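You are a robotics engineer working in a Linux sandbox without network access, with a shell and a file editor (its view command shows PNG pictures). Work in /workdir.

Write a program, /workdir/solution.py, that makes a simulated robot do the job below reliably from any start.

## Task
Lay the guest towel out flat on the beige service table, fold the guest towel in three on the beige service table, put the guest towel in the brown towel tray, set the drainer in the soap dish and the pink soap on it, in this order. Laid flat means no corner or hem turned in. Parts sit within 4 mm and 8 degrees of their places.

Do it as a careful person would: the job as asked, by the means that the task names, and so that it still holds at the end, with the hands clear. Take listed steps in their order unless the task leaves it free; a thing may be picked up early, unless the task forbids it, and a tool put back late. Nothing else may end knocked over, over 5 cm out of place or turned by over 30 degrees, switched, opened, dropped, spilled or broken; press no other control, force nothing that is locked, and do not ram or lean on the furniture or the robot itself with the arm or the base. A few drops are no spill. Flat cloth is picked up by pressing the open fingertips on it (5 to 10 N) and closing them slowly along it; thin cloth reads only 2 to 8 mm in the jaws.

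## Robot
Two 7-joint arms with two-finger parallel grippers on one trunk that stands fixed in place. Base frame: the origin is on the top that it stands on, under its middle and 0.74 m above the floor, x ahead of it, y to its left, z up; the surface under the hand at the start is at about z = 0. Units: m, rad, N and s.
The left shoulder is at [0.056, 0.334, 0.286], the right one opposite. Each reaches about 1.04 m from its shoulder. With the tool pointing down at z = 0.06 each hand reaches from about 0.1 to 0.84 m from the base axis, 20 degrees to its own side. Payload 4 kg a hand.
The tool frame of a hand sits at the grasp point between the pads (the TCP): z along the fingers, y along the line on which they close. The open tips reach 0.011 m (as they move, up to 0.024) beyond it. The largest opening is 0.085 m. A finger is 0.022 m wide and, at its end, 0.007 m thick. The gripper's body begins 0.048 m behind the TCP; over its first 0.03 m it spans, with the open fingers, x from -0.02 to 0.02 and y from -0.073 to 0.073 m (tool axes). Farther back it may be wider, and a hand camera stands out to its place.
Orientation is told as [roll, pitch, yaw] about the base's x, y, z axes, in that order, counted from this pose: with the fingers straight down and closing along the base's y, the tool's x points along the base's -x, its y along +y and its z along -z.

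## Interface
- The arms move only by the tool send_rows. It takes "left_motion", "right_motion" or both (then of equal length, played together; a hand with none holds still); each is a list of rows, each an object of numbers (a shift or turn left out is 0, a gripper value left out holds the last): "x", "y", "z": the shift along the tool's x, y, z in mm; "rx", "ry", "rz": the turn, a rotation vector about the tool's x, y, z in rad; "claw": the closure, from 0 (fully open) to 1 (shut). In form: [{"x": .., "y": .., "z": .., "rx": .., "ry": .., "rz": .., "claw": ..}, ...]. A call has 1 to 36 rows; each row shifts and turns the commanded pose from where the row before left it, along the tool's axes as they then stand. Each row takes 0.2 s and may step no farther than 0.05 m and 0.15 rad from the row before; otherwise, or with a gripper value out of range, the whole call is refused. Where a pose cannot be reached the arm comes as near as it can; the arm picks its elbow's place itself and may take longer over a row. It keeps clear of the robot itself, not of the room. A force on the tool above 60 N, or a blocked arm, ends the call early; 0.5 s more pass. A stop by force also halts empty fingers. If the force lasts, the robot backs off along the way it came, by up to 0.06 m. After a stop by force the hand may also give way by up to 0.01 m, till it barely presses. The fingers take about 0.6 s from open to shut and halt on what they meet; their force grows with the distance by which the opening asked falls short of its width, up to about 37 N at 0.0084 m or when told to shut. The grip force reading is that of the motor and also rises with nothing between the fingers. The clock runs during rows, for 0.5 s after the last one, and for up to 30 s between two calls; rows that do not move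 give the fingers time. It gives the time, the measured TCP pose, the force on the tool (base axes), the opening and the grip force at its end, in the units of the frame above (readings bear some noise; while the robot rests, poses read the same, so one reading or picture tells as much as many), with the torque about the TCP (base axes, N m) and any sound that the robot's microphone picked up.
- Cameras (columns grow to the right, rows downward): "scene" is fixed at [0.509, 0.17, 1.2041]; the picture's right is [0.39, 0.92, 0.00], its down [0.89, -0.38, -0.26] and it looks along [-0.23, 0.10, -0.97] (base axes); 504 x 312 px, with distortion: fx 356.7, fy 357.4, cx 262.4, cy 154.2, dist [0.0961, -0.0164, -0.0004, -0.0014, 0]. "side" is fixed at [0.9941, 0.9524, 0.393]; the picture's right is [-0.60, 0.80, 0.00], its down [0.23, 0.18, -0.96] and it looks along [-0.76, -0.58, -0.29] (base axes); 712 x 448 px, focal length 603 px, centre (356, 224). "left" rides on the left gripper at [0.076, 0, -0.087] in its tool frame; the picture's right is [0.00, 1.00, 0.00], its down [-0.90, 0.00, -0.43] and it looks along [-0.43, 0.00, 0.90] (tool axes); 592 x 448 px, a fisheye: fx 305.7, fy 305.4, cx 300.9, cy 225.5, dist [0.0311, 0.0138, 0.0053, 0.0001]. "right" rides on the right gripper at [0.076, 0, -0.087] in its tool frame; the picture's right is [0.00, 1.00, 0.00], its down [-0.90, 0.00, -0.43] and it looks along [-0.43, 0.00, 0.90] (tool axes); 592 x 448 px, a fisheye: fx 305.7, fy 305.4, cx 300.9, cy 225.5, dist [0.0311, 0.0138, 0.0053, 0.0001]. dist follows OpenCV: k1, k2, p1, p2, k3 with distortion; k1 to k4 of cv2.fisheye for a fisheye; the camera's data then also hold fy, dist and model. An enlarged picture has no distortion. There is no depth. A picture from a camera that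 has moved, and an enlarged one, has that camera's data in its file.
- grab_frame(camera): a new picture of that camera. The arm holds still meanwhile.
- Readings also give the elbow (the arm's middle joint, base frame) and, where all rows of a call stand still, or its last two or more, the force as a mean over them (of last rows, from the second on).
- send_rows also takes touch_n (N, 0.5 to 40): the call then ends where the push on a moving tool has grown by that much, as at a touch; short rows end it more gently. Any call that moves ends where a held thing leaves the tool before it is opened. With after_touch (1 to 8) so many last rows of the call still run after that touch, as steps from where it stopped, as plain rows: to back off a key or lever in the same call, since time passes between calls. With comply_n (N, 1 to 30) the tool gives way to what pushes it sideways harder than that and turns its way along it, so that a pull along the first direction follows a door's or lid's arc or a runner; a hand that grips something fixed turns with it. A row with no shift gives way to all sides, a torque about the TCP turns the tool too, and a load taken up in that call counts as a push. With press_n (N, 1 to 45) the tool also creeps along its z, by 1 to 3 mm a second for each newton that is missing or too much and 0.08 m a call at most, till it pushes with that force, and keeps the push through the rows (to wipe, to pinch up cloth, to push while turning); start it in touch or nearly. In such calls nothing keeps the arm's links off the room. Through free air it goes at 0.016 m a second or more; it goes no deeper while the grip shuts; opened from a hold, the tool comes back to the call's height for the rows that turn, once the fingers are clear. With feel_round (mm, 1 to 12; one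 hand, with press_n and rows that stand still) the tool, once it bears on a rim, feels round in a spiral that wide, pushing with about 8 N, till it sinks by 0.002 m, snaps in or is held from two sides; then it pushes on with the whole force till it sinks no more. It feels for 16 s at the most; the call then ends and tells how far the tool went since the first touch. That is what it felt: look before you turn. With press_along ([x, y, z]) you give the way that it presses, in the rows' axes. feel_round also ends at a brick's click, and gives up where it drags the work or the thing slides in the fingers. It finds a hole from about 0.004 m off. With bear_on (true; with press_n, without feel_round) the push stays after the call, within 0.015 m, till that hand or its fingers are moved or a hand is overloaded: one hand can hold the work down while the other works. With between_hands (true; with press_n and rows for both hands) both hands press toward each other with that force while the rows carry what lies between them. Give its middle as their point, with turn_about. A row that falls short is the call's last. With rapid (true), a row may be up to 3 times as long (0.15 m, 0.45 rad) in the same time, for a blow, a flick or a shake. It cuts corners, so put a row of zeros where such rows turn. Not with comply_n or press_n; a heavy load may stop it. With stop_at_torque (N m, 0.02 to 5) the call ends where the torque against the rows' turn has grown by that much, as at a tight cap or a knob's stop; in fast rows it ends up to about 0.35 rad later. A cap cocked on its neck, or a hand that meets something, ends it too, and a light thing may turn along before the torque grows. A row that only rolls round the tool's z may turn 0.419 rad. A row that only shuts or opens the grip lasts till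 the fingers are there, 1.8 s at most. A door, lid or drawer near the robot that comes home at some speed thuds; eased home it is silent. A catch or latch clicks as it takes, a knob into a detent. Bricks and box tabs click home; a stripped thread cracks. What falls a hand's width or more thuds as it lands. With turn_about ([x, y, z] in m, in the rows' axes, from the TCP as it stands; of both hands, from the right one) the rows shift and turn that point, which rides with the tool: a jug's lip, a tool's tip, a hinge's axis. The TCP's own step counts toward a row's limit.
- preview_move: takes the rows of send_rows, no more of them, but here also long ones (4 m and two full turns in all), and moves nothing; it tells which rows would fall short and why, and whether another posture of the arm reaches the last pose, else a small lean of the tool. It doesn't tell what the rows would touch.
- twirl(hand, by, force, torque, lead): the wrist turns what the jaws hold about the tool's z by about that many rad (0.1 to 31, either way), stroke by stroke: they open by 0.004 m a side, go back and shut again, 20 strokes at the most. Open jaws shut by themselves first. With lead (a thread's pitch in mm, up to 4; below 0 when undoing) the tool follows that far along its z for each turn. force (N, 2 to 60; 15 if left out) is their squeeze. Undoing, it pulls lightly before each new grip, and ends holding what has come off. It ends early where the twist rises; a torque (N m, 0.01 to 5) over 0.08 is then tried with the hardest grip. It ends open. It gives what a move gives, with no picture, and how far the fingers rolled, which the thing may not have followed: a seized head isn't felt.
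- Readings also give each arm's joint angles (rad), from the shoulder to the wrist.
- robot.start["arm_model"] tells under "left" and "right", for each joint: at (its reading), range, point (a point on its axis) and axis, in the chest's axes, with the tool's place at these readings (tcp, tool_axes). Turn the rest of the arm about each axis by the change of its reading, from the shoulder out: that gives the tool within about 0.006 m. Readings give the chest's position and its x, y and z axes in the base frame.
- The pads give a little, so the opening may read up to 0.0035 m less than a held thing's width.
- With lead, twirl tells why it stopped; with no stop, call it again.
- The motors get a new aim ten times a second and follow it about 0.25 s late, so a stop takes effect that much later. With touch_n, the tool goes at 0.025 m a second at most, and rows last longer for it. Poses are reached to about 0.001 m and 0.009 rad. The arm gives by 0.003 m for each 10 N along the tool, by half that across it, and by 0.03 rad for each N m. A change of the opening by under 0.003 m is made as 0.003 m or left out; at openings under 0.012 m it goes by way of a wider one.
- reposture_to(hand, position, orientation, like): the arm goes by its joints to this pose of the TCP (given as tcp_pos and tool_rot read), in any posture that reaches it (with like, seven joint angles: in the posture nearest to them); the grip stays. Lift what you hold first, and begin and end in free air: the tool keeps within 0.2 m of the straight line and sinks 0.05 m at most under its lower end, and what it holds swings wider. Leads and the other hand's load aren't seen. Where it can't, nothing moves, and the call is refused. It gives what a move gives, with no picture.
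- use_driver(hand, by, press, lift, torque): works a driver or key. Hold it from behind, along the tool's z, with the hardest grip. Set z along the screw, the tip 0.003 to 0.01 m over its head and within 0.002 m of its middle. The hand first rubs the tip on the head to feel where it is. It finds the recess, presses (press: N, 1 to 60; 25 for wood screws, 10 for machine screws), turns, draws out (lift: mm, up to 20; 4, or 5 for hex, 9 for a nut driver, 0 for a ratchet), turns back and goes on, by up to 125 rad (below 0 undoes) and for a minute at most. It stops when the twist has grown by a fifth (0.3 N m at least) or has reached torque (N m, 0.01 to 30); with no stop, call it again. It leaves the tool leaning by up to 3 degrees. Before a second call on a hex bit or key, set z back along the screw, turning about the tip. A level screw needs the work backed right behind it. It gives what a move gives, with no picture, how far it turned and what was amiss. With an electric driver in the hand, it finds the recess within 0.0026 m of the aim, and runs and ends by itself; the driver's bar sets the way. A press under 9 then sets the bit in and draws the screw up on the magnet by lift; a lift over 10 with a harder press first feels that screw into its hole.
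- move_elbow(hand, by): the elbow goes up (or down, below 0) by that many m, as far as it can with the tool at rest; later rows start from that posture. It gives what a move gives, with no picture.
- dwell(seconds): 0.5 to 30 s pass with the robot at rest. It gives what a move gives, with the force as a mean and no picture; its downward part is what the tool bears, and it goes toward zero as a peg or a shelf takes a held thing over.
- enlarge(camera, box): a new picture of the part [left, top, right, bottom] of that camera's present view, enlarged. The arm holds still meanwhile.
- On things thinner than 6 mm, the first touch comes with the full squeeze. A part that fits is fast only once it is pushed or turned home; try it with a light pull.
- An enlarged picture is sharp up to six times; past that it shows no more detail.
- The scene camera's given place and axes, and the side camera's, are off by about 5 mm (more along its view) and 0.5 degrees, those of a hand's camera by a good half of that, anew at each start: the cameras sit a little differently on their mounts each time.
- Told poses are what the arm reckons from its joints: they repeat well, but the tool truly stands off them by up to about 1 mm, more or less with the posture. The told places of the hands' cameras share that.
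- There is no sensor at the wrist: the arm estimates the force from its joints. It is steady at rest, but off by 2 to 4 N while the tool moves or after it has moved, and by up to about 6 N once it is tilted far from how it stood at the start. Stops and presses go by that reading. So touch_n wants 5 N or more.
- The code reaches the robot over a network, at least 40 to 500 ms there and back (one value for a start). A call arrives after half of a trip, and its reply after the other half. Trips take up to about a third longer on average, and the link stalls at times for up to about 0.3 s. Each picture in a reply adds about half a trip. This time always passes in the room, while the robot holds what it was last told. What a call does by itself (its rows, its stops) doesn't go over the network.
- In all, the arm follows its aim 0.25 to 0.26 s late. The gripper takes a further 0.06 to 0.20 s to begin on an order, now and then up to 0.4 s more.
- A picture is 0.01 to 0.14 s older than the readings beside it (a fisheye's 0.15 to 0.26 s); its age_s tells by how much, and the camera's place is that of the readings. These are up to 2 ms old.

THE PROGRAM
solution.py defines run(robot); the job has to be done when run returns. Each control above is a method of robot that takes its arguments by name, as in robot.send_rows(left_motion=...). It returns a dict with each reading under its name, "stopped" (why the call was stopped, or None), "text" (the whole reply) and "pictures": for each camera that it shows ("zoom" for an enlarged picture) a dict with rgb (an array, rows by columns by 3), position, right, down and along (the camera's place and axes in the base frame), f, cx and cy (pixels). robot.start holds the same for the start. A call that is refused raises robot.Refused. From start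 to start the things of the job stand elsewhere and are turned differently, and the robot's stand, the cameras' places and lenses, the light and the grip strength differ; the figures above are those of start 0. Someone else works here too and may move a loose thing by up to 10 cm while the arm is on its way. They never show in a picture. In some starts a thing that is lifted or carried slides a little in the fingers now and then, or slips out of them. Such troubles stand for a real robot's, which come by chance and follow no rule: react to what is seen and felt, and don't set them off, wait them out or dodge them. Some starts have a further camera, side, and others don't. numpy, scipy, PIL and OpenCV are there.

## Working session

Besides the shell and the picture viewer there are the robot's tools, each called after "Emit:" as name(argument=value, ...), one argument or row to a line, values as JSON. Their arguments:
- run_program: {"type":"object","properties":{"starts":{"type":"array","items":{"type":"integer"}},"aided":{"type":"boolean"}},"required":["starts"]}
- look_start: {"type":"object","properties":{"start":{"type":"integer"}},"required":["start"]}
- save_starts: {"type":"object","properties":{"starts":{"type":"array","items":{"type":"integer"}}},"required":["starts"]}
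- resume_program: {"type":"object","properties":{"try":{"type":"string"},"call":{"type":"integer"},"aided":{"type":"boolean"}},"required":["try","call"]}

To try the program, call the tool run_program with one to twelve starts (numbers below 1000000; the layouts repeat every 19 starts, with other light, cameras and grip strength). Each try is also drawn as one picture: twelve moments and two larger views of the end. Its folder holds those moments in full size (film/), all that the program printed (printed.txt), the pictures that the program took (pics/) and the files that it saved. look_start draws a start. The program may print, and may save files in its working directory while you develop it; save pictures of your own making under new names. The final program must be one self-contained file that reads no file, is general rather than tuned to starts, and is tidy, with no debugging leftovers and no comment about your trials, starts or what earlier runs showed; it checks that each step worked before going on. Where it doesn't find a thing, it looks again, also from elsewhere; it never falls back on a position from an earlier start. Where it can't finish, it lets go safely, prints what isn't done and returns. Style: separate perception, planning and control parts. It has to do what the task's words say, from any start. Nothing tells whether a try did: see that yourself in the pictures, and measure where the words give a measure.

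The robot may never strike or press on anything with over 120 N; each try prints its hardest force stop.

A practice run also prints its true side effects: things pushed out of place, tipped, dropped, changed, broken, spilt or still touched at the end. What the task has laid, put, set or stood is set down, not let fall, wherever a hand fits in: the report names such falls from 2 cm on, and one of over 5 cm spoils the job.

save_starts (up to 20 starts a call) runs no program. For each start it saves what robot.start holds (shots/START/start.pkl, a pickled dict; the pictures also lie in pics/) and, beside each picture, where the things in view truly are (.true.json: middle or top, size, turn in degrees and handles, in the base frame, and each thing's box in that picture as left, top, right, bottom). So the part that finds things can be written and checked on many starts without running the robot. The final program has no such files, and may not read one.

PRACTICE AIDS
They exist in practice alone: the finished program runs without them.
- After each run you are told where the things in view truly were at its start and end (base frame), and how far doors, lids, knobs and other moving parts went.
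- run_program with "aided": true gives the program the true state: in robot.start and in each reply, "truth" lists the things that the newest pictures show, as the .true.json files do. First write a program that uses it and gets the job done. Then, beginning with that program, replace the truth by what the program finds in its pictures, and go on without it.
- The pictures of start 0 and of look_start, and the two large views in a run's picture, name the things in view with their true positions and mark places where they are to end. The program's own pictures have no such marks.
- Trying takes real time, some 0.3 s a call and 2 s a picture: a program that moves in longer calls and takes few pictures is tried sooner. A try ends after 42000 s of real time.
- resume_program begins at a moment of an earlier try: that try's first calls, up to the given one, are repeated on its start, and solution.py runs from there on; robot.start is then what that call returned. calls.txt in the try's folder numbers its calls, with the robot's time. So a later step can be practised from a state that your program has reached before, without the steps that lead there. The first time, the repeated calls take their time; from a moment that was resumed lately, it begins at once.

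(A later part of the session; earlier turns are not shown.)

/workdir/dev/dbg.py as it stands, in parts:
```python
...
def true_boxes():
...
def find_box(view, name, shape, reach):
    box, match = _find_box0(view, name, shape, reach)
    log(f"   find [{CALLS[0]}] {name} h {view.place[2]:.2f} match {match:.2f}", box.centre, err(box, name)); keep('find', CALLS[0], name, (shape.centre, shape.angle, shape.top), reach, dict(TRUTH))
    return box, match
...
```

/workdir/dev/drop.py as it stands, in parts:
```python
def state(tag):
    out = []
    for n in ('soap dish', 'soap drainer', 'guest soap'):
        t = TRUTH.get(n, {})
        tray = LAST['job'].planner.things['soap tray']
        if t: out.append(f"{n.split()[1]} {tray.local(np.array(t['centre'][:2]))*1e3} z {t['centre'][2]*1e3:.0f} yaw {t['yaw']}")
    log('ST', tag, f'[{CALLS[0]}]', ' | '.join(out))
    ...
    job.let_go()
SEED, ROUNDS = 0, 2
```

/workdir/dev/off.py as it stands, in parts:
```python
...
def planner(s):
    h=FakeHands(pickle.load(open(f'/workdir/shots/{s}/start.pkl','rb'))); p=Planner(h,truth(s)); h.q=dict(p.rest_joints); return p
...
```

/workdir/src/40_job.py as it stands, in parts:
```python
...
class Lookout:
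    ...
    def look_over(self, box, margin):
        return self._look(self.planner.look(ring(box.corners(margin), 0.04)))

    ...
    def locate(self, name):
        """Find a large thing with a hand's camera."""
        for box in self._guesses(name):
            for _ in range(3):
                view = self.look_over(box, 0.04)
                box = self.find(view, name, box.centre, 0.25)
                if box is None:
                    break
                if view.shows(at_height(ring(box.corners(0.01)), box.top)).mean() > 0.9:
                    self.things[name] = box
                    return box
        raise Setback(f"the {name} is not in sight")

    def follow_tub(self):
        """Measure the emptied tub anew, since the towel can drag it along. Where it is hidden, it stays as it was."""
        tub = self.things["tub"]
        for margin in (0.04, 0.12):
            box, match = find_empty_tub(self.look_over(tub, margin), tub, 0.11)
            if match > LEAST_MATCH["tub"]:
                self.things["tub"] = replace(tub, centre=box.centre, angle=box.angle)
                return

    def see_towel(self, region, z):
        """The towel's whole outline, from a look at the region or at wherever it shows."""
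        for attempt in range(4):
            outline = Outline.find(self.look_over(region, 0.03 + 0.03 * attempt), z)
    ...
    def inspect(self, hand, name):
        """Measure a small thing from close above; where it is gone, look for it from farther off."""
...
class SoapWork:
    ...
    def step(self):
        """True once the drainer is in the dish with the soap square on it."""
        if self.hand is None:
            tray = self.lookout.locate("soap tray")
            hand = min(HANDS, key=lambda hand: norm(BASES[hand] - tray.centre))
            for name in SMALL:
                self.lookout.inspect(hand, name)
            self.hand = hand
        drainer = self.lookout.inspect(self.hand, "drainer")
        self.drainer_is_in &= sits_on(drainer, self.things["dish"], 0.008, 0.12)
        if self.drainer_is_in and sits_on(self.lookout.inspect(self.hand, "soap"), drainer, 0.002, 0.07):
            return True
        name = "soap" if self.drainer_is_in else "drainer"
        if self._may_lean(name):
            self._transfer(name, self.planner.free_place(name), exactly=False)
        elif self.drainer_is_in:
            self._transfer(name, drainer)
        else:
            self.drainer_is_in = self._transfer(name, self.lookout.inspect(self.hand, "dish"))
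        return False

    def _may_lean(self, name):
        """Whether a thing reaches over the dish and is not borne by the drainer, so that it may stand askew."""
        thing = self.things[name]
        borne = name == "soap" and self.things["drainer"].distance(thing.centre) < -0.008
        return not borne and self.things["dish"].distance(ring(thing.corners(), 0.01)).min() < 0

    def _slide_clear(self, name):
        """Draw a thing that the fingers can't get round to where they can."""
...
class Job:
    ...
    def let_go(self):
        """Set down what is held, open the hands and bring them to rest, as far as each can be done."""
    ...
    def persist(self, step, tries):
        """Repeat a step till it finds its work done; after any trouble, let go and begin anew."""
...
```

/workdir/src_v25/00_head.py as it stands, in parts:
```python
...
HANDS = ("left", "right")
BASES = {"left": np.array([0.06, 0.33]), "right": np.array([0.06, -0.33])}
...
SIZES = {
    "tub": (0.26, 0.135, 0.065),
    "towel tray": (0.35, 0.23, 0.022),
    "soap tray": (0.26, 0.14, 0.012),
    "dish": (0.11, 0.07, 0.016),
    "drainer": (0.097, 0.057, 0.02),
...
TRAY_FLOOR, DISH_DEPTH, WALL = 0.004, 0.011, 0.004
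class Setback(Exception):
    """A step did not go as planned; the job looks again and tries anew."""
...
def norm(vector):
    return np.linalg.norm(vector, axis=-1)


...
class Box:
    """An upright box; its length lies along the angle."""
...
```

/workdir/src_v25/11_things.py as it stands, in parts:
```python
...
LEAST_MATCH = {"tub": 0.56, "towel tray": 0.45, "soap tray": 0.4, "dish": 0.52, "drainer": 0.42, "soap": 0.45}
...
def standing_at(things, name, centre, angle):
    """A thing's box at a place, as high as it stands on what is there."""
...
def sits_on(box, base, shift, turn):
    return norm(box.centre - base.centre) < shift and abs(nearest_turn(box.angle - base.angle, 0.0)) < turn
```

View /workdir/view/m.jpg

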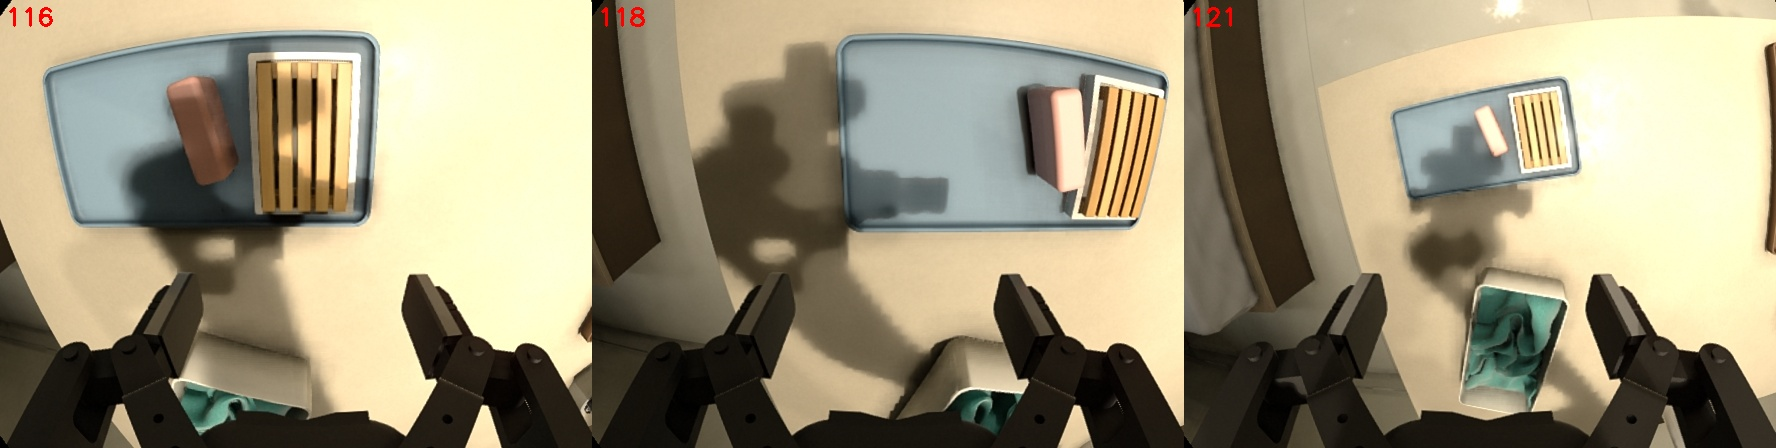

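```bash
cd /workdir; python3 - <<'E'
p='src/40_job.py'; s=open(p).read()
s=s.replace('''                return box
        raise Setback(f"the {name} is not in sight")


# ======================================================================================
# The job: the towel''','''                return box
        raise Setback(f"the {name} is not in sight")

    def stands_on_edge(self, name):
        """Whether a small thing shows on the soap tray on its narrow side; if so, its place is noted."""
        tray, (length, width, height) = self.things["soap tray"], SIZES[name]
        shape = Box(tray.centre, 0.0, length, height, TRAY_FLOOR + width)
        box, match = find_box(self.look_over(tray, 0.04), name, shape, tray.length / 2)
        if match > LEAST_MATCH[name]:
            self.things[name] = box
        return match > LEAST_MATCH[name]


# ======================================================================================
# The job: the towel''',1)
s=s.replace('''sits_on(self.lookout.inspect(self.hand, "soap"), drainer, 0.002, 0.07):''','''sits_on(self._inspect_soap(), drainer, 0.002, 0.07):''')
s=s.replace('''    def _may_lean(self, name):''','''    def _inspect_soap(self):
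        """The soap's box. If it has landed on its narrow side, it is pushed over for the next try."""
        try:
            return self.lookout.inspect(self.hand, "soap")
        except Setback:
            if self.lookout.stands_on_edge("soap"):
                self._slide_clear("soap")
            raise

    def _may_lean(self, name):''')
open(p,'w').write(s)
E
cat > dev/edge.py <<'E'
def run(robot):
    job = Job(robot); job.persist(job.survey, 3)
    S, things = job.soap, job.planner.things
    tray = things['soap tray']
    S.hand = hand = min(HANDS, key=lambda hand: norm(BASES[hand] - tray.centre))
    d = true_boxes()['dish']; things['dish'] = standing_at(things, 'dish', d.centre, d.angle)
    job.lookout.inspect(hand, 'drainer'); S.drainer_is_in = True
    ok = job.persist(S.step, 6); state(f'RESULT soap ok {ok}')
    job.let_go()
E
./build.sh dev/dbg.py dev/drop.py dev/edge.py; sed -n 88,96p runs/029_start5/calls.txt; sed -n '/^class SoapWork/,/^# ====/p' src/40_job.py
```

```text
2115 solution.py
88 160.4 s send_rows
89 161.5 s send_rows
90 165.5 s send_rows
91 166.6 s reposture_to
92 168.7 s reposture_to
93 169.0 s grab_frame
94 173.1 s send_rows
95 173.4 s grab_frame
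96 176.7 s send_rows
class SoapWork:
    """Each step measures the parts and sets the next one in its place."""

    def __init__(self, hands, planner, lookout):
        self.hands, self.planner, self.lookout, self.things = hands, planner, lookout, planner.things
        self.hand, self.drainer_is_in = None, False

    def step(self):
        """True once the drainer is in the dish with the soap square on it."""
        if self.hand is None:
            tray = self.lookout.locate("soap tray")
            hand = min(HANDS, key=lambda hand: norm(BASES[hand] - tray.centre))
            for name in SMALL:
                self.lookout.inspect(hand, name)
            self.hand = hand
        drainer = self.lookout.inspect(self.hand, "drainer")
        self.drainer_is_in &= sits_on(drainer, self.things["dish"], 0.008, 0.12)
        if self.drainer_is_in and sits_on(self._inspect_soap(), drainer, 0.002, 0.07):
            return True
        name = "soap" if self.drainer_is_in else "drainer"
        if self._may_lean(name):
            self._transfer(name, self.planner.free_place(name), exactly=False)
        elif self.drainer_is_in:
            self._transfer(name, drainer)
        else:
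            self.drainer_is_in = self._transfer(name, self.lookout.inspect(self.hand, "dish"))
        return False

    def _inspect_soap(self):
        """The soap's box. If it has landed on its narrow side, it is pushed over for the next try."""
        try:
            return self.lookout.inspect(self.hand, "soap")
        except Setback:
            if self.lookout.stands_on_edge("soap"):
                self._slide_clear("soap")
            raise

    def _may_lean(self, name):
        """Whether a thing reaches over the dish and is not borne by the drainer, so that it may stand askew."""
        thing = self.things[name]
        borne = name == "soap" and self.things["drainer"].distance(thing.centre) < -0.008
        return not borne and self.things["dish"].distance(ring(thing.corners(), 0.01)).min() < 0

    def _slide_clear(self, name):
        """Draw a thing that the fingers can't get round to where they can."""
        hands, plan = self.hands, self.planner.slide(self.hand, name)
        if plan is None:
            raise Setback(f"found no way to take the {name}")
        hands.move(plan["approach"])
        hands.move(plan["descend"])
        if not hands.feel(plan["touch"]):
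            raise Setback(f"the {name} is not where it was seen")
        hands.rub(self.hand, plan["slide"][self.hand][0])
        hands.move(plan["release"])

    def _grip(self, name, plan):
        hands, hand, thing = self.hands, self.hand, self.things[name]
        hands.move(plan["approach"])
        hands.move(plan["over"])
        seen = self.lookout.find(self.lookout.view(hand), name, thing.centre, 0.02)
        if seen is None or not sits_on(seen, thing, 0.009, 0.15):
            raise Setback(f"the {name} is not where it was seen")
        hands.move(plan["descend"])
        hands.feel(plan["touch"])
        if hands.place(hand)[Z] > plan["touch"][hand][0, Z] + 0.004:
            raise Setback(f"a finger touched something beside the {name}")
        hands.set_gap([hand], 0.0)
        if abs(hands.opening(hand) - plan["grip"][hand][0, GAP]) > 0.008:
            raise Setback(f"the fingers did not get the {name}")

    def _transfer(self, name, place, exactly=True):
        """Set a thing down at a box's place; False if it had to be slid clear first.

        If it comes to stand too high or too low, it is taken back.
        """
        hands, hand = self.hands, self.hand
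        goal = standing_at(self.things, name, place.centre, place.angle)
        plan = self.planner.transfer(hand, name, goal)
        if plan is None:
            self._slide_clear(name)
            return False
        self._grip(name, plan)
        grip, carry, put = (altered(plan[part][hand], gap=0.0) for part in ("grip", "carry", "put"))
        hands.move({hand: carry}, step=0.02)
        height = hands.lower(hand, put[0])
        if exactly and not -0.003 < height < 0.0075:
            hands.move({hand: [carry[1], carry[0], altered(grip[0], rise=CARRY_ROOM)]}, step=0.02)
            raise Setback(f"the {name} did not come to stand in its place")
        hands.set_gap([hand], plan["release"][hand][0, GAP])
        hands.move({hand: plan["release"][hand][1]})
        self.things[name] = goal
        return True


# ======================================================================================
```

Emit:
resume_program(
  try="029_start5",
  call=93,
  aided=true,
)

```text
start 5: the program ran to its end; ended at 482 s after 177 calls; force stops 0; side effects: none; picture: runs/030_start5/film.png
truly, at the start (base frame, m): guest towel middle [0.466, 0.4, 0.024], its own corners [[0.482, 0.277, 0.007], [0.568, 0.338, 0.007], [0.476, 0.524, 0.024], [0.357, 0.485, 0.048]], 26% lying open; beige service table top [0.269, 0.085, 0.0], turned 45.0 degrees; towel tray top [0.231, -0.206, 0.004], turned 44.0 degrees; soap drainer middle [0.703, 0.166, 0.014], turned 135.0 degrees; guest soap middle [0.759, 0.222, 0.015], turned 135.0 degrees; laundry tub middle [0.467, 0.401, 0.033], turned 26.0 degrees; brown towel tray middle [0.231, -0.206, 0.011], turned 44.0 degrees; soap dish middle [0.636, 0.099, 0.012], turned 135.0 degrees; soap tray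 middle [0.693, 0.156, 0.006], turned 45.0 degrees
truly, at the end (base frame, m): guest towel middle [0.466, 0.4, 0.024], its own corners [[0.482, 0.277, 0.007], [0.568, 0.338, 0.007], [0.476, 0.524, 0.024], [0.357, 0.485, 0.048]], 26% lying open; beige service table top [0.269, 0.085, 0.0], turned 45.0 degrees; towel tray top [0.231, -0.206, 0.004], turned 44.0 degrees; soap drainer middle [0.636, 0.1, 0.019], turned 135.0 degrees; guest soap middle [0.711, 0.172, 0.025], turned 148.0 degrees; laundry tub middle [0.467, 0.401, 0.033], turned 26.0 degrees; brown towel tray middle [0.231, -0.206, 0.011], turned 44.0 degrees
Trying again: the soap is not in sight
Trying again: the soap is not where it was seen
Trying again: the soap is not in sight
Trying again: the soap is not in sight
Trying again: the soap is not in sight
Trying again: the soap is not in sight
```

```bash
cd /workdir; grep -vE "LOCATE|STATE" runs/030_start5/log.txt | cut -c1-170 | sed -n 4,75p
```

```text
   find [11] soap tray h 0.37 match 0.85 [0.692 0.154] err mm [-1.444 -1.929] deg -0.2 top 0.0
   find [13] drainer h 0.37 match 0.44 [0.635 0.099] err mm [-1.469 -1.18 ] deg -0.4 top -5.0
   find [15] drainer h 0.22 match 0.72 [0.634 0.099] err mm [-1.716 -1.322] deg -0.5 top 0.0
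   find [17] drainer h 0.22 match 0.78 [0.636 0.1  ] err mm [ 0.456 -0.092] deg -0.5 top 0.0
   find [19] drainer h 0.22 match 0.82 [0.634 0.099] err mm [-2.012 -0.949] deg -0.3 top 0.0
   find [21] drainer h 0.22 match 0.71 [0.635 0.1  ] err mm [-1.036 -0.061] deg -0.7 top 0.0
INSPECT [21] t=205.0 drainer err mm [-1.036 -0.061] deg -0.7 top 0.0 {'left': array([ 0.001, -0.001])}
   find [23] drainer h 0.22 match 0.71 [0.635 0.1  ] err mm [-1.239 -0.063] deg -0.3 top 0.0
INSPECT [23] t=207.1 drainer err mm [-1.239 -0.063] deg -0.3 top 0.0 {'left': array([ 0.001, -0.001])}
   find [25] soap h 0.37 match 0.35 [0.631 0.127] err mm [-56.128 -12.046] deg -13.8 top -20.0
   find [27] soap h 0.44 match 0.33 [0.692 0.146] err mm [5.046 7.104] deg -0.3 top -20.0
   find [29] soap h 0.51 match 0.31 [0.692 0.146] err mm [4.583 6.636] deg -0.5 top -20.0
   find [31] soap h 0.58 match 0.11 [0.656 0.08 ] err mm [-31.318 -58.506] deg 73.7 top -20.0
   find [33] soap h 0.65 match 0.06 [0.617 0.119] err mm [-70.321 -20.268] deg 76.6 top -20.0
   find [35] soap h 0.65 match 0.05 [0.654 0.078] err mm [-33.269 -61.032] deg 82.9 top -20.0
   find [37] soap h 0.37 match 0.57 [0.686 0.138] err mm [-0.952 -0.593] deg -0.9 top 0.0
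ST before slide soap [37] dish [-77.521   0.833] z 12 yaw 135.0 | drainer [-77.521   0.833] z 19 yaw 135.0 | soap [-13.858  -7.474] z 25 yaw 149.0
     rub [0.686 0.138 0.045] -> [0.709 0.17  0.045] [-0.7, -2.0, 5.7]
ST after slide [43] dish [-77.521   0.833] z 12 yaw 135.0 | drainer [-77.521   0.833] z 19 yaw 135.0 | soap [20.068 -1.722] z 25 yaw 148.0
LETGO [43] <run_path>.Setback: the soap is not in sight {'left': 0.0853, 'right': 0.0853}
   find [50] drainer h 0.22 match 0.68 [0.635 0.1  ] err mm [-1.028 -0.433] deg -0.4 top 0.0
INSPECT [50] t=255.2 drainer err mm [-1.028 -0.433] deg -0.4 top 0.0 {'left': array([ 0.001, -0.001])}
   find [52] soap h 0.24 match 0.42 [0.71  0.179] err mm [ 2.631 11.805] deg -0.2 top -20.0
   find [54] soap h 0.44 match 0.47 [0.704 0.161] err mm [-3.27  -6.139] deg -0.6 top -20.0
   find [56] soap h 0.22 match 0.45 [0.698 0.162] err mm [-8.979 -4.909] deg -1.0 top -20.0
INSPECT [56] t=264.1 soap err mm [-8.979 -4.909] deg -1.0 top -20.0 {'left': array([ 0.001, -0.001])}
  > transfer soap {} [56]
     grip plan [ 0.698  0.162  0.009  2.566 -0.     0.     0.058] put [0.635 0.1   0.034 2.349 0.    0.    0.042]
   find [59] soap h 0.16 match 0.39 [0.698 0.185] err mm [-9.44  18.108] deg -0.3 top -20.0
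LETGO [59] <run_path>.Setback: the soap is not where it was seen {'left': 0.0853, 'right': 0.0853}
   find [66] drainer h 0.22 match 0.72 [0.635 0.1  ] err mm [-1.488  0.407] deg -0.5 top 0.0
INSPECT [66] t=281.0 drainer err mm [-1.488  0.407] deg -0.5 top 0.0 {'left': array([ 0.001, -0.001])}
   find [68] soap h 0.21 match 0.44 [0.698 0.161] err mm [-8.786 -5.604] deg -1.4 top -20.0
   find [70] soap h 0.44 match 0.48 [0.703 0.161] err mm [-3.698 -6.243] deg -0.9 top -20.0
   find [72] soap h 0.22 match 0.43 [0.698 0.162] err mm [-9.33  -5.059] deg -1.6 top -20.0
   find [74] soap h 0.58 match 0.43 [0.703 0.162] err mm [-3.548 -5.15 ] deg -0.7 top -20.0
   find [76] soap h 0.65 match 0.09 [0.616 0.119] err mm [-90.934 -48.028] deg 76.6 top -20.0
   find [78] soap h 0.65 match 0.02 [0.618 0.116] err mm [-89.021 -50.857] deg 85.4 top -20.0
   find [80] soap h 0.37 match 0.70 [0.705 0.166] err mm [-1.573 -1.396] deg -0.1 top 0.0
ST before slide soap [80] dish [-77.521   0.833] z 12 yaw 135.0 | drainer [-77.521   0.833] z 19 yaw 135.0 | soap [20.068 -1.722] z 25 yaw 148.0
     rub [0.706 0.166 0.045] -> [0.711 0.172 0.045] [0.6, -0.7, 5.3]
ST after slide [86] dish [-77.521   0.833] z 12 yaw 135.0 | drainer [-77.521   0.833] z 19 yaw 135.0 | soap [26.429 -0.997] z 25 yaw 148.0
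LETGO [86] <run_path>.Setback: the soap is not in sight {'left': 0.0853, 'right': 0.0853}
   find [93] drainer h 0.22 match 0.68 [0.635 0.1  ] err mm [-1.283 -0.03 ] deg -0.5 top 0.0
INSPECT [93] t=331.0 drainer err mm [-1.283 -0.03 ] deg -0.5 top 0.0 {'left': array([ 0.001, -0.001])}
   find [95] soap h 0.24 match 0.45 [0.702 0.167] err mm [-8.638 -4.943] deg -1.4 top -20.0
   find [97] soap h 0.22 match 0.43 [0.702 0.168] err mm [-8.817 -4.403] deg -1.2 top -20.0
   find [99] soap h 0.51 match 0.48 [0.707 0.167] err mm [-3.812 -4.674] deg -1.1 top -20.0
   find [101] soap h 0.22 match 0.44 [0.702 0.168] err mm [-9.11  -4.377] deg -1.3 top -20.0
   find [103] soap h 0.65 match 0.10 [0.617 0.119] err mm [-94.391 -53.202] deg 80.7 top -20.0
   find [105] soap h 0.65 match 0.03 [0.618 0.118] err mm [-93.058 -54.154] deg 85.9 top -20.0
   find [107] soap h 0.37 match 0.66 [0.71  0.172] err mm [-1.297 -0.053] deg 0.0 top 0.0
ST before slide soap [107] dish [-77.521   0.833] z 12 yaw 135.0 | drainer [-77.521   0.833] z 19 yaw 135.0 | soap [26.429 -0.997] z 25 yaw 148.0
     rub [0.71  0.173 0.045] -> [0.71  0.172 0.045] [1.2, -0.8, 3.0]
ST after slide [113] dish [-77.521   0.833] z 12 yaw 135.0 | drainer [-77.521   0.833] z 19 yaw 135.0 | soap [26.429 -0.997] z 25 yaw 148.0
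LETGO [113] <run_path>.Setback: the soap is not in sight {'left': 0.0853, 'right': 0.0853}
   find [120] drainer h 0.22 match 0.63 [0.635 0.1  ] err mm [-1.194  0.2  ] deg -0.4 top 0.0
INSPECT [120] t=378.9 drainer err mm [-1.194  0.2  ] deg -0.4 top 0.0 {'left': array([ 0.001, -0.001])}
   find [122] soap h 0.24 match 0.45 [0.702 0.166] err mm [-8.883 -5.518] deg -0.9 top -20.0
   find [124] soap h 0.44 match 0.47 [0.708 0.167] err mm [-3.165 -4.989] deg -1.0 top -20.0
   find [126] soap h 0.22 match 0.44 [0.702 0.168] err mm [-9.393 -4.292] deg -1.7 top -20.0
   find [128] soap h 0.58 match 0.42 [0.716 0.18 ] err mm [5.052 7.737] deg 2.9 top -20.0
   find [130] soap h 0.65 match 0.08 [0.616 0.117] err mm [-95.364 -54.539] deg 80.2 top -20.0
   find [132] soap h 0.65 match 0.26 [0.719 0.175] err mm [7.674 2.906] deg -4.1 top -20.0
   find [134] soap h 0.37 match 0.67 [0.71  0.172] err mm [-1.105 -0.378] deg -0.0 top 0.0
ST before slide soap [134] dish [-77.521   0.833] z 12 yaw 135.0 | drainer [-77.521   0.833] z 19 yaw 135.0 | soap [26.429 -0.997] z 25 yaw 148.0
     rub [0.71  0.172 0.046] -> [0.71  0.172 0.046] [0.6, -2.0, 3.6]
ST after slide [140] dish [-77.521   0.833] z 12 yaw 135.0 | drainer [-77.521   0.833] z 19 yaw 135.0 | soap [26.429 -0.997] z 25 yaw 148.0
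LETGO [140] <run_path>.Setback: the soap is not in sight {'left': 0.0853, 'right': 0.0853}
   find [147] drainer h 0.22 match 0.61 [0.635 0.1  ] err mm [-1.051 -0.197] deg -0.5 top 0.0
INSPECT [147] t=429.0 drainer err mm [-1.051 -0.197] deg -0.5 top 0.0 {'left': array([ 0.001, -0.001])}
   find [149] soap h 0.24 match 0.44 [0.702 0.167] err mm [-9.03  -5.238] deg -1.1 top -20.0
```

```bash
cd /workdir; python3 - <<'E'
p='src/40_job.py'; s=open(p).read()
a=s.index("    def stands_on_edge("); b=s.index("\n# ====",a)
s=s[:a].rstrip('\n')+"\n\n"+s[b:]
a=s.index("    def _inspect_soap("); b=s.index("    def _may_lean(")
s=s[:a]+s[b:]
s=s.replace('sits_on(self._inspect_soap(), drainer','sits_on(self.lookout.inspect(self.hand, "soap"), drainer')
open(p,'w').write(s)
E
diff -r src_v25 src; sed -i 's/^SEED, ROUNDS = 0, 2/SEED, ROUNDS = 100, 3/' dev/drop.py; ./build.sh dev/dbg.py dev/drop.py
```

```text
diff -r src_v25/24_planner.py src/24_planner.py
13c13
< FINGER_ROOM, CARRY_ROOM = 0.008, 0.011
---
> FINGER_ROOM, CARRY_ROOM, LONGEST_SLIDE = 0.008, 0.011, 0.05
201a202,227
> 
>     def free_place(self, name):
>         """A small thing's box where it has the most room on the soap tray."""
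>         tray = self.things["soap tray"]
>         spots = tray.world(np.linspace((-tray.length / 2, 0.0), (tray.length / 2, 0.0), 53))
>         others = [self.things[other] for other in SMALL if other != name] + rim_walls(tray)
>         rooms = np.min([box.distance(spots) for box in others], 0)
>         roomiest = spots[rooms > rooms.max() - 0.002]
>         centre = roomiest[norm(roomiest - self.things[name].centre).argmin()]
>         return standing_at(self.things, name, centre, tray.angle + math.pi / 2)
> 
>     def slide(self, hand, name):
>         """Set both fingertips on a small thing and draw it towards its free place."""
>         thing = self.things[name]
>         way = self.free_place(name).centre - thing.centre
>         yaw = nearest_turn(thing.angle + math.pi / 2, easy_yaw(hand, thing.centre) - math.pi / 2) + [0, math.pi]
>         start = low_pose(hand, thing.centre, thing.top - 0.01, yaw, thing.length / 3)
>         end = altered(start, unit(way) * min(norm(way), LONGEST_SLIDE))
>         stages = {
>             "approach": self.approach({hand: altered(start, z=HOVER)}),
>             "descend": stage(**{hand: [altered(start, rise=0.04)]}),
>             "touch": stage(**{hand: [start]}),
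>             "slide": stage(**{hand: [end]}),
>             "release": stage(**{hand: [altered(end, z=HOVER), altered(end, z=HOVER, gap=OPEN)]}),
>         }
>         return self.choose([(stages, np.zeros(2))], self.walls())
diff -r src_v25/30_control.py src/30_control.py
112,115c112
<     def pinch(self, hands, force=6.0, stages=2):
<         """Shut the fingers while their tips keep pressing down."""
<         shares = np.linspace(1, 0, stages + 1)[1:]
<         rows = {hand: altered(self.aim[hand], gap=self.aim[hand][GAP] * shares) for hand in hands}
---
>     def _press(self, rows, force=6.0):
118a116,123
> 
>     def pinch(self, hands):
>         """Shut the fingers while their tips keep pressing down."""
>         self._press({hand: altered(self.aim[hand], gap=self.aim[hand][GAP] * np.array([0.5, 0.0])) for hand in hands})
> 
>     def rub(self, hand, target):
>         """Go slowly to over the target while the fingertips keep pressing down."""
>         self._press(self._rows({hand: altered(target, z=self.aim[hand][Z])}, 0.003))
diff -r src_v25/40_job.py src/40_job.py
303,304c303
<         self.hand = self.drainer_home = None
<         self.drainer_is_in = False
---
>         self.hand, self.drainer_is_in = None, False
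308d306
<         things = self.things
314c312
<             self.hand, self.drainer_home = hand, things["drainer"]
---
>             self.hand = hand
316,322c314,321
<         self.drainer_is_in &= sits_on(drainer, things["dish"], 0.008, 0.12)
<         if self.drainer_is_in:
<             if sits_on(self.lookout.inspect(self.hand, "soap"), drainer, 0.002, 0.07):
<                 return True
<             self._transfer("soap", drainer)
<         elif things["dish"].distance(ring(drainer.corners(), 0.01)).min() < 0:
<             self._transfer("drainer", self.drainer_home, exactly=False)
---
>         self.drainer_is_in &= sits_on(drainer, self.things["dish"], 0.008, 0.12)
>         if self.drainer_is_in and sits_on(self.lookout.inspect(self.hand, "soap"), drainer, 0.002, 0.07):
>             return True
>         name = "soap" if self.drainer_is_in else "drainer"
>         if self._may_lean(name):
>             self._transfer(name, self.planner.free_place(name), exactly=False)
>         elif self.drainer_is_in:
>             self._transfer(name, drainer)
324,325c323
<             self._transfer("drainer", self.lookout.inspect(self.hand, "dish"))
<             self.drainer_is_in = True
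---
>             self.drainer_is_in = self._transfer(name, self.lookout.inspect(self.hand, "dish"))
327a326,343
>     def _may_lean(self, name):
>         """Whether a thing reaches over the dish and is not borne by the drainer, so that it may stand askew."""
>         thing = self.things[name]
>         borne = name == "soap" and self.things["drainer"].distance(thing.centre) < -0.008
>         return not borne and self.things["dish"].distance(ring(thing.corners(), 0.01)).min() < 0
> 
>     def _slide_clear(self, name):
>         """Draw a thing that the fingers can't get round to where they can."""
>         hands, plan = self.hands, self.planner.slide(self.hand, name)
>         if plan is None:
>             raise Setback(f"found no way to take the {name}")
>         hands.move(plan["approach"])
>         hands.move(plan["descend"])
>         if not hands.feel(plan["touch"]):
>             raise Setback(f"the {name} is not where it was seen")
>         hands.rub(self.hand, plan["slide"][self.hand][0])
>         hands.move(plan["release"])
> 
344c360,363
<         """Set a thing down at a box's place. If it comes to stand too high or too low, take it back."""
---
>         """Set a thing down at a box's place; False if it had to be slid clear first.
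> 
>         If it comes to stand too high or too low, it is taken back.
>         """
349c368,369
<             raise Setback(f"found no way to take the {name}")
---
>             self._slide_clear(name)
>             return False
359a380
>         return True
2088 solution.py
```

Emit:
run_program(
  starts=[0,4,9,13,17,18,24,33,1040],
  aided=true,
)

```text
start 0: the program ran to its end; ended at 474 s after 341 calls; force stops 0; side effects: none; picture: runs/031_start0/film.png
truly, at the start (base frame, m): guest towel middle [0.077, 0.527, 0.024], its own corners [[0.2, 0.541, 0.007], [0.141, 0.628, 0.007], [-0.047, 0.54, 0.024], [-0.012, 0.42, 0.048]], 27% lying open; beige service table top [0.18, 0.2, 0.0], turned 90.0 degrees; towel tray top [0.324, -0.174, 0.004], turned 96.0 degrees; soap drainer middle [0.43, 0.564, 0.014], turned 180.0 degrees; guest soap middle [0.43, 0.644, 0.015], turned 180.0 degrees; laundry tub middle [0.075, 0.529, 0.033], turned 115.0 degrees; brown towel tray middle [0.324, -0.174, 0.011], turned 96.0 degrees; soap tray middle [0.43, 0.55, 0.006], turned 90.0 degrees
truly, at the end (base frame, m): guest towel middle [0.077, 0.527, 0.024], its own corners [[0.2, 0.541, 0.007], [0.141, 0.628, 0.007], [-0.047, 0.54, 0.024], [-0.012, 0.42, 0.048]], 27% lying open; beige service table top [0.18, 0.2, 0.0], turned 90.0 degrees; towel tray top [0.324, -0.174, 0.004], turned 96.0 degrees; soap drainer middle [0.43, 0.47, 0.019], turned 180.0 degrees; guest soap middle [0.439, 0.539, 0.025], turned -178.0 degrees; soap dish middle [0.43, 0.47, 0.012], turned 180.0 degrees; soap tray middle [0.43, 0.55, 0.006], turned 90.0 degrees; brown towel tray middle [0.324, -0.174, 0.011], turned 96.0 degrees
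Trying again: the soap is not where it was seen
Trying again: the soap is not in sight
Trying again: the soap is not where it was seen
Trying again: the soap is not where it was seen
Trying again: the soap is not where it was seen
Trying again: the soap is not where it was seen
Trying again: the soap is not where it was seen
Trying again: the soap is not where it was seen

start 4: the program ran to its end; ended at 272 s after 202 calls; force stops 0; side effects: none; picture: runs/031_start4/film.png
truly, at the start (base frame, m): guest towel middle [0.324, 0.195, 0.024], its own corners [[0.447, 0.19, 0.007], [0.403, 0.285, 0.007], [0.204, 0.227, 0.024], [0.22, 0.103, 0.048]], 27% lying open; beige service table top [0.33, -0.15, 0.0], turned 90.0 degrees; towel tray top [0.477, -0.377, 0.004], turned 107.0 degrees; soap drainer middle [0.58, 0.214, 0.014], turned 180.0 degrees; guest soap middle [0.58, 0.294, 0.015], turned 180.0 degrees; laundry tub middle [0.322, 0.197, 0.033], turned 106.0 degrees; soap tray middle [0.58, 0.2, 0.006], turned 90.0 degrees; soap dish middle [0.58, 0.12, 0.012], turned 180.0 degrees
truly, at the end (base frame, m): guest towel middle [0.324, 0.195, 0.024], its own corners [[0.447, 0.19, 0.007], [0.403, 0.285, 0.007], [0.204, 0.227, 0.024], [0.22, 0.103, 0.048]], 27% lying open; beige service table top [0.33, -0.15, 0.0], turned 90.0 degrees; towel tray top [0.477, -0.377, 0.004], turned 107.0 degrees; soap drainer middle [0.581, 0.119, 0.019], turned 180.0 degrees; guest soap middle [0.581, 0.231, 0.025], turned 180.0 degrees; brown towel tray middle [0.477, -0.377, 0.011], turned 107.0 degrees; laundry tub middle [0.322, 0.197, 0.033], turned 106.0 degrees; soap tray middle [0.58, 0.2, 0.006], turned 90.0 degrees
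Trying again: the soap is not where it was seen
Trying again: the soap is not where it was seen
Trying again: the soap is not where it was seen
Trying again: the soap is not where it was seen
Trying again: the soap is not where it was seen
Trying again: the soap is not where it was seen
Trying again: the soap is not where it was seen

start 9: the program ran to its end; ended at 289 s after 206 calls; force stops 0; side effects: none; picture: runs/031_start9/film.png
truly, at the start (base frame, m): guest towel middle [0.445, 0.4, 0.024], its own corners [[0.449, 0.276, 0.007], [0.54, 0.328, 0.007], [0.467, 0.522, 0.024], [0.346, 0.496, 0.048]], 27% lying open; beige service table top [0.269, 0.085, 0.0], turned 45.0 degrees; towel tray top [0.193, -0.203, 0.004], turned 46.0 degrees; soap drainer middle [0.703, 0.165, 0.014], turned 135.0 degrees; guest soap middle [0.759, 0.222, 0.015], turned 135.0 degrees; laundry tub middle [0.447, 0.402, 0.033], turned 20.0 degrees; soap dish middle [0.636, 0.099, 0.012], turned 135.0 degrees; brown towel tray middle [0.193, -0.203, 0.011], turned 46.0 degrees; soap tray middle [0.693, 0.156, 0.006], turned 45.0 degrees
truly, at the end (base frame, m): guest towel middle [0.445, 0.4, 0.024], its own corners [[0.449, 0.276, 0.007], [0.54, 0.328, 0.007], [0.467, 0.522, 0.024], [0.346, 0.496, 0.048]], 27% lying open; beige service table top [0.269, 0.085, 0.0], turned 45.0 degrees; towel tray top [0.193, -0.203, 0.004], turned 46.0 degrees; soap drainer middle [0.636, 0.099, 0.019], turned 135.0 degrees; guest soap middle [0.684, 0.141, 0.025], turned 154.0 degrees; laundry tub middle [0.447, 0.402, 0.033], turned 20.0 degrees
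Trying again: the soap is not where it was seen
Trying again: the soap is not where it was seen
Trying again: the soap is not where it was seen
Trying again: the soap is not where it was seen
Trying again: the soap is not where it was seen
Trying again: the soap is not where it was seen
Trying again: the soap is not where it was seen
Trying again: the soap is not where it was seen

start 13: the program ran to its end; ended at 531 s after 398 calls; force stops 0; side effects: none; picture: runs/031_start13/film.png
truly, at the start (base frame, m): guest towel middle [0.291, 0.197, 0.024], its own corners [[0.406, 0.15, 0.007], [0.396, 0.255, 0.007], [0.189, 0.267, 0.024], [0.163, 0.145, 0.048]], 26% lying open; beige service table top [0.33, -0.15, 0.0], turned 90.0 degrees; towel tray top [0.501, -0.38, 0.004], turned 108.0 degrees; soap drainer middle [0.58, 0.214, 0.014], turned 180.0 degrees; guest soap middle [0.58, 0.294, 0.015], turned 180.0 degrees; laundry tub middle [0.29, 0.199, 0.033], turned 86.0 degrees; soap dish middle [0.58, 0.12, 0.012], turned 180.0 degrees; soap tray middle [0.58, 0.2, 0.006], turned 90.0 degrees
truly, at the end (base frame, m): guest towel middle [0.291, 0.197, 0.024], its own corners [[0.406, 0.15, 0.007], [0.396, 0.255, 0.007], [0.189, 0.267, 0.024], [0.163, 0.145, 0.048]], 26% lying open; beige service table top [0.33, -0.15, 0.0], turned 90.0 degrees; towel tray top [0.501, -0.38, 0.004], turned 108.0 degrees; soap drainer middle [0.58, 0.119, 0.019], turned 180.0 degrees; guest soap middle [0.58, 0.118, 0.04], turned -180.0 degrees; brown towel tray middle [0.501, -0.38, 0.011], turned 108.0 degrees; laundry tub middle [0.29, 0.199, 0.033], turned 86.0 degrees; soap tray middle [0.58, 0.2, 0.006], turned 90.0 degrees

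start 17: the program ran to its end; ended at 487 s after 344 calls; force stops 0; side effects: none; picture: runs/031_start17/film.png
truly, at the start (base frame, m): guest towel middle [0.304, 0.207, 0.024], its own corners [[0.427, 0.188, 0.007], [0.393, 0.287, 0.007], [0.188, 0.252, 0.024], [0.191, 0.128, 0.048]], 26% lying open; beige service table top [0.33, -0.15, 0.0], turned 90.0 degrees; towel tray top [0.469, -0.421, 0.004], turned 111.0 degrees; soap drainer middle [0.58, 0.214, 0.014], turned 180.0 degrees; guest soap middle [0.58, 0.294, 0.015], turned 180.0 degrees; soap dish middle [0.58, 0.12, 0.012], turned 180.0 degrees; soap tray middle [0.58, 0.2, 0.006], turned 90.0 degrees; laundry tub middle [0.303, 0.209, 0.033], turned 100.0 degrees; brown towel tray middle [0.469, -0.421, 0.011], turned 111.0 degrees
truly, at the end (base frame, m): guest towel middle [0.304, 0.207, 0.024], its own corners [[0.427, 0.188, 0.007], [0.393, 0.287, 0.007], [0.188, 0.252, 0.024], [0.191, 0.128, 0.048]], 26% lying open; beige service table top [0.33, -0.15, 0.0], turned 90.0 degrees; towel tray top [0.469, -0.421, 0.004], turned 111.0 degrees; soap drainer middle [0.58, 0.115, 0.019], turned -180.0 degrees; guest soap middle [0.581, 0.116, 0.04], turned 180.0 degrees; brown towel tray middle [0.469, -0.421, 0.011], turned 111.0 degrees; laundry tub middle [0.303, 0.209, 0.033], turned 100.0 degrees; soap tray middle [0.58, 0.2, 0.006], turned 90.0 degrees

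start 18: the program ran to its end; ended at 288 s after 196 calls; force stops 0; side effects: none; picture: runs/031_start18/film.png
truly, at the start (base frame, m): guest towel middle [0.255, 0.202, 0.024], its own corners [[0.359, 0.136, 0.007], [0.368, 0.241, 0.007], [0.166, 0.289, 0.024], [0.119, 0.174, 0.048]], 26% lying open; beige service table top [0.33, -0.15, 0.0], turned 90.0 degrees; towel tray top [0.495, -0.499, 0.004], turned 98.0 degrees; soap drainer middle [0.58, 0.214, 0.014], turned 180.0 degrees; guest soap middle [0.58, 0.294, 0.015], turned 180.0 degrees; soap tray middle [0.58, 0.2, 0.006], turned 90.0 degrees; laundry tub middle [0.254, 0.205, 0.033], turned 76.0 degrees; soap dish middle [0.58, 0.12, 0.012], turned 180.0 degrees
truly, at the end (base frame, m): guest towel middle [0.255, 0.202, 0.024], its own corners [[0.359, 0.136, 0.007], [0.368, 0.241, 0.007], [0.166, 0.289, 0.024], [0.119, 0.174, 0.048]], 26% lying open; beige service table top [0.33, -0.15, 0.0], turned 90.0 degrees; towel tray top [0.495, -0.499, 0.004], turned 98.0 degrees; soap drainer middle [0.578, 0.12, 0.019], turned 180.0 degrees; guest soap middle [0.584, 0.185, 0.025], turned -154.0 degrees; brown towel tray middle [0.495, -0.499, 0.011], turned 98.0 degrees; laundry tub middle [0.254, 0.205, 0.033], turned 76.0 degrees; soap tray middle [0.58, 0.2, 0.006], turned 90.0 degrees
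Trying again: the soap is not where it was seen
Trying again: the soap is not where it was seen
Trying again: the soap is not where it was seen
Trying again: the soap is not where it was seen
Trying again: the soap is not where it was seen
Trying again: the soap is not where it was seen
Trying again: the soap is not where it was seen
Trying again: the soap is not where it was seen

start 24: the program ran to its end; ended at 705 s after 475 calls; force stops 0; side effects: none; picture: runs/031_start24/film.png
truly, at the start (base frame, m): guest towel middle [0.466, 0.4, 0.024], its own corners [[0.482, 0.277, 0.007], [0.568, 0.338, 0.007], [0.476, 0.524, 0.024], [0.357, 0.485, 0.048]], 26% lying open; beige service table top [0.269, 0.085, 0.0], turned 45.0 degrees; towel tray top [0.231, -0.206, 0.004], turned 44.0 degrees; soap drainer middle [0.703, 0.166, 0.014], turned 135.0 degrees; guest soap middle [0.759, 0.222, 0.015], turned 135.0 degrees; laundry tub middle [0.467, 0.401, 0.033], turned 26.0 degrees; brown towel tray middle [0.231, -0.206, 0.011], turned 44.0 degrees; soap dish middle [0.636, 0.099, 0.012], turned 135.0 degrees
truly, at the end (base frame, m): guest towel middle [0.466, 0.4, 0.024], its own corners [[0.482, 0.277, 0.007], [0.568, 0.338, 0.007], [0.476, 0.524, 0.024], [0.357, 0.485, 0.048]], 26% lying open; beige service table top [0.269, 0.085, 0.0], turned 45.0 degrees; towel tray top [0.231, -0.206, 0.004], turned 44.0 degrees; soap drainer middle [0.635, 0.099, 0.019], turned 135.0 degrees; guest soap middle [0.692, 0.148, 0.025], turned 115.0 degrees; laundry tub middle [0.467, 0.401, 0.033], turned 26.0 degrees; brown towel tray middle [0.231, -0.206, 0.011], turned 44.0 degrees
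Trying again: the soap is not in sight
Trying again: the soap is not in sight
Trying again: the soap is not in sight
Trying again: the soap is not in sight
Trying again: the soap is not in sight
Trying again: the soap is not in sight
Trying again: the soap is not in sight
Trying again: the soap is not in sight

start 33: the program ran to its end; ended at 378 s after 260 calls; force stops 0; side effects: none; picture: runs/031_start33/film.png
truly, at the start (base frame, m): guest towel middle [0.332, 0.214, 0.024], its own corners [[0.447, 0.168, 0.007], [0.436, 0.273, 0.007], [0.229, 0.283, 0.024], [0.204, 0.161, 0.048]], 26% lying open; beige service table top [0.33, -0.15, 0.0], turned 90.0 degrees; towel tray top [0.498, -0.501, 0.004], turned 100.0 degrees; soap drainer middle [0.58, 0.214, 0.014], turned 180.0 degrees; guest soap middle [0.58, 0.294, 0.015], turned 180.0 degrees; soap dish middle [0.58, 0.12, 0.012], turned 180.0 degrees; soap tray middle [0.58, 0.2, 0.006], turned 90.0 degrees; laundry tub middle [0.331, 0.216, 0.033], turned 87.0 degrees
truly, at the end (base frame, m): guest towel middle [0.332, 0.214, 0.024], its own corners [[0.447, 0.168, 0.007], [0.436, 0.273, 0.007], [0.229, 0.283, 0.024], [0.204, 0.161, 0.048]], 26% lying open; beige service table top [0.33, -0.15, 0.0], turned 90.0 degrees; towel tray top [0.498, -0.501, 0.004], turned 100.0 degrees; soap drainer middle [0.58, 0.119, 0.019], turned 180.0 degrees; guest soap middle [0.578, 0.187, 0.025], turned 167.0 degrees; brown towel tray middle [0.498, -0.501, 0.011], turned 100.0 degrees; laundry tub middle [0.331, 0.216, 0.033], turned 87.0 degrees; soap tray middle [0.58, 0.2, 0.006], turned 90.0 degrees
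Trying again: the soap is not in sight
Trying again: the soap is not in sight
Trying again: the soap is not in sight
Trying again: the soap is not in sight
Trying again: the soap is not in sight
Trying again: the soap is not in sight
Trying again: the soap is not in sight
Trying again: the soap is not in sight

start 1040: the program ran to its end; ended at 390 s after 206 calls; force stops 0; side effects: none; picture: runs/031_start1040/film.png
truly, at the start (base frame, m): guest towel middle [0.332, 0.214, 0.024], its own corners [[0.447, 0.168, 0.007], [0.436, 0.273, 0.007], [0.229, 0.283, 0.024], [0.204, 0.161, 0.048]], 26% lying open; beige service table top [0.33, -0.15, 0.0], turned 90.0 degrees; towel tray top [0.498, -0.501, 0.004], turned 100.0 degrees; soap drainer middle [0.58, 0.214, 0.014], turned 180.0 degrees; guest soap middle [0.58, 0.294, 0.015], turned 180.0 degrees; laundry tub middle [0.331, 0.216, 0.033], turned 87.0 degrees; soap tray middle [0.58, 0.2, 0.006], turned 90.0 degrees; soap dish middle [0.58, 0.12, 0.012], turned 180.0 degrees
truly, at the end (base frame, m): guest towel middle [0.332, 0.214, 0.024], its own corners [[0.447, 0.168, 0.007], [0.436, 0.273, 0.007], [0.229, 0.283, 0.024], [0.204, 0.161, 0.048]], 26% lying open; beige service table top [0.33, -0.15, 0.0], turned 90.0 degrees; towel tray top [0.498, -0.501, 0.004], turned 100.0 degrees; soap drainer middle [0.579, 0.12, 0.019], turned -180.0 degrees; guest soap middle [0.58, 0.195, 0.025], turned -178.0 degrees; brown towel tray middle [0.498, -0.501, 0.011], turned 100.0 degrees; laundry tub middle [0.331, 0.216, 0.033], turned 87.0 degrees; soap tray middle [0.58, 0.2, 0.006], turned 90.0 degrees
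Trying again: the soap is not where it was seen
Trying again: the soap is not where it was seen
Trying again: the soap is not where it was seen
Trying again: the soap is not where it was seen
Trying again: the soap is not where it was seen
Trying again: the soap is not where it was seen
Trying again: the soap is not where it was seen
Trying again: the soap is not where it was seen
```

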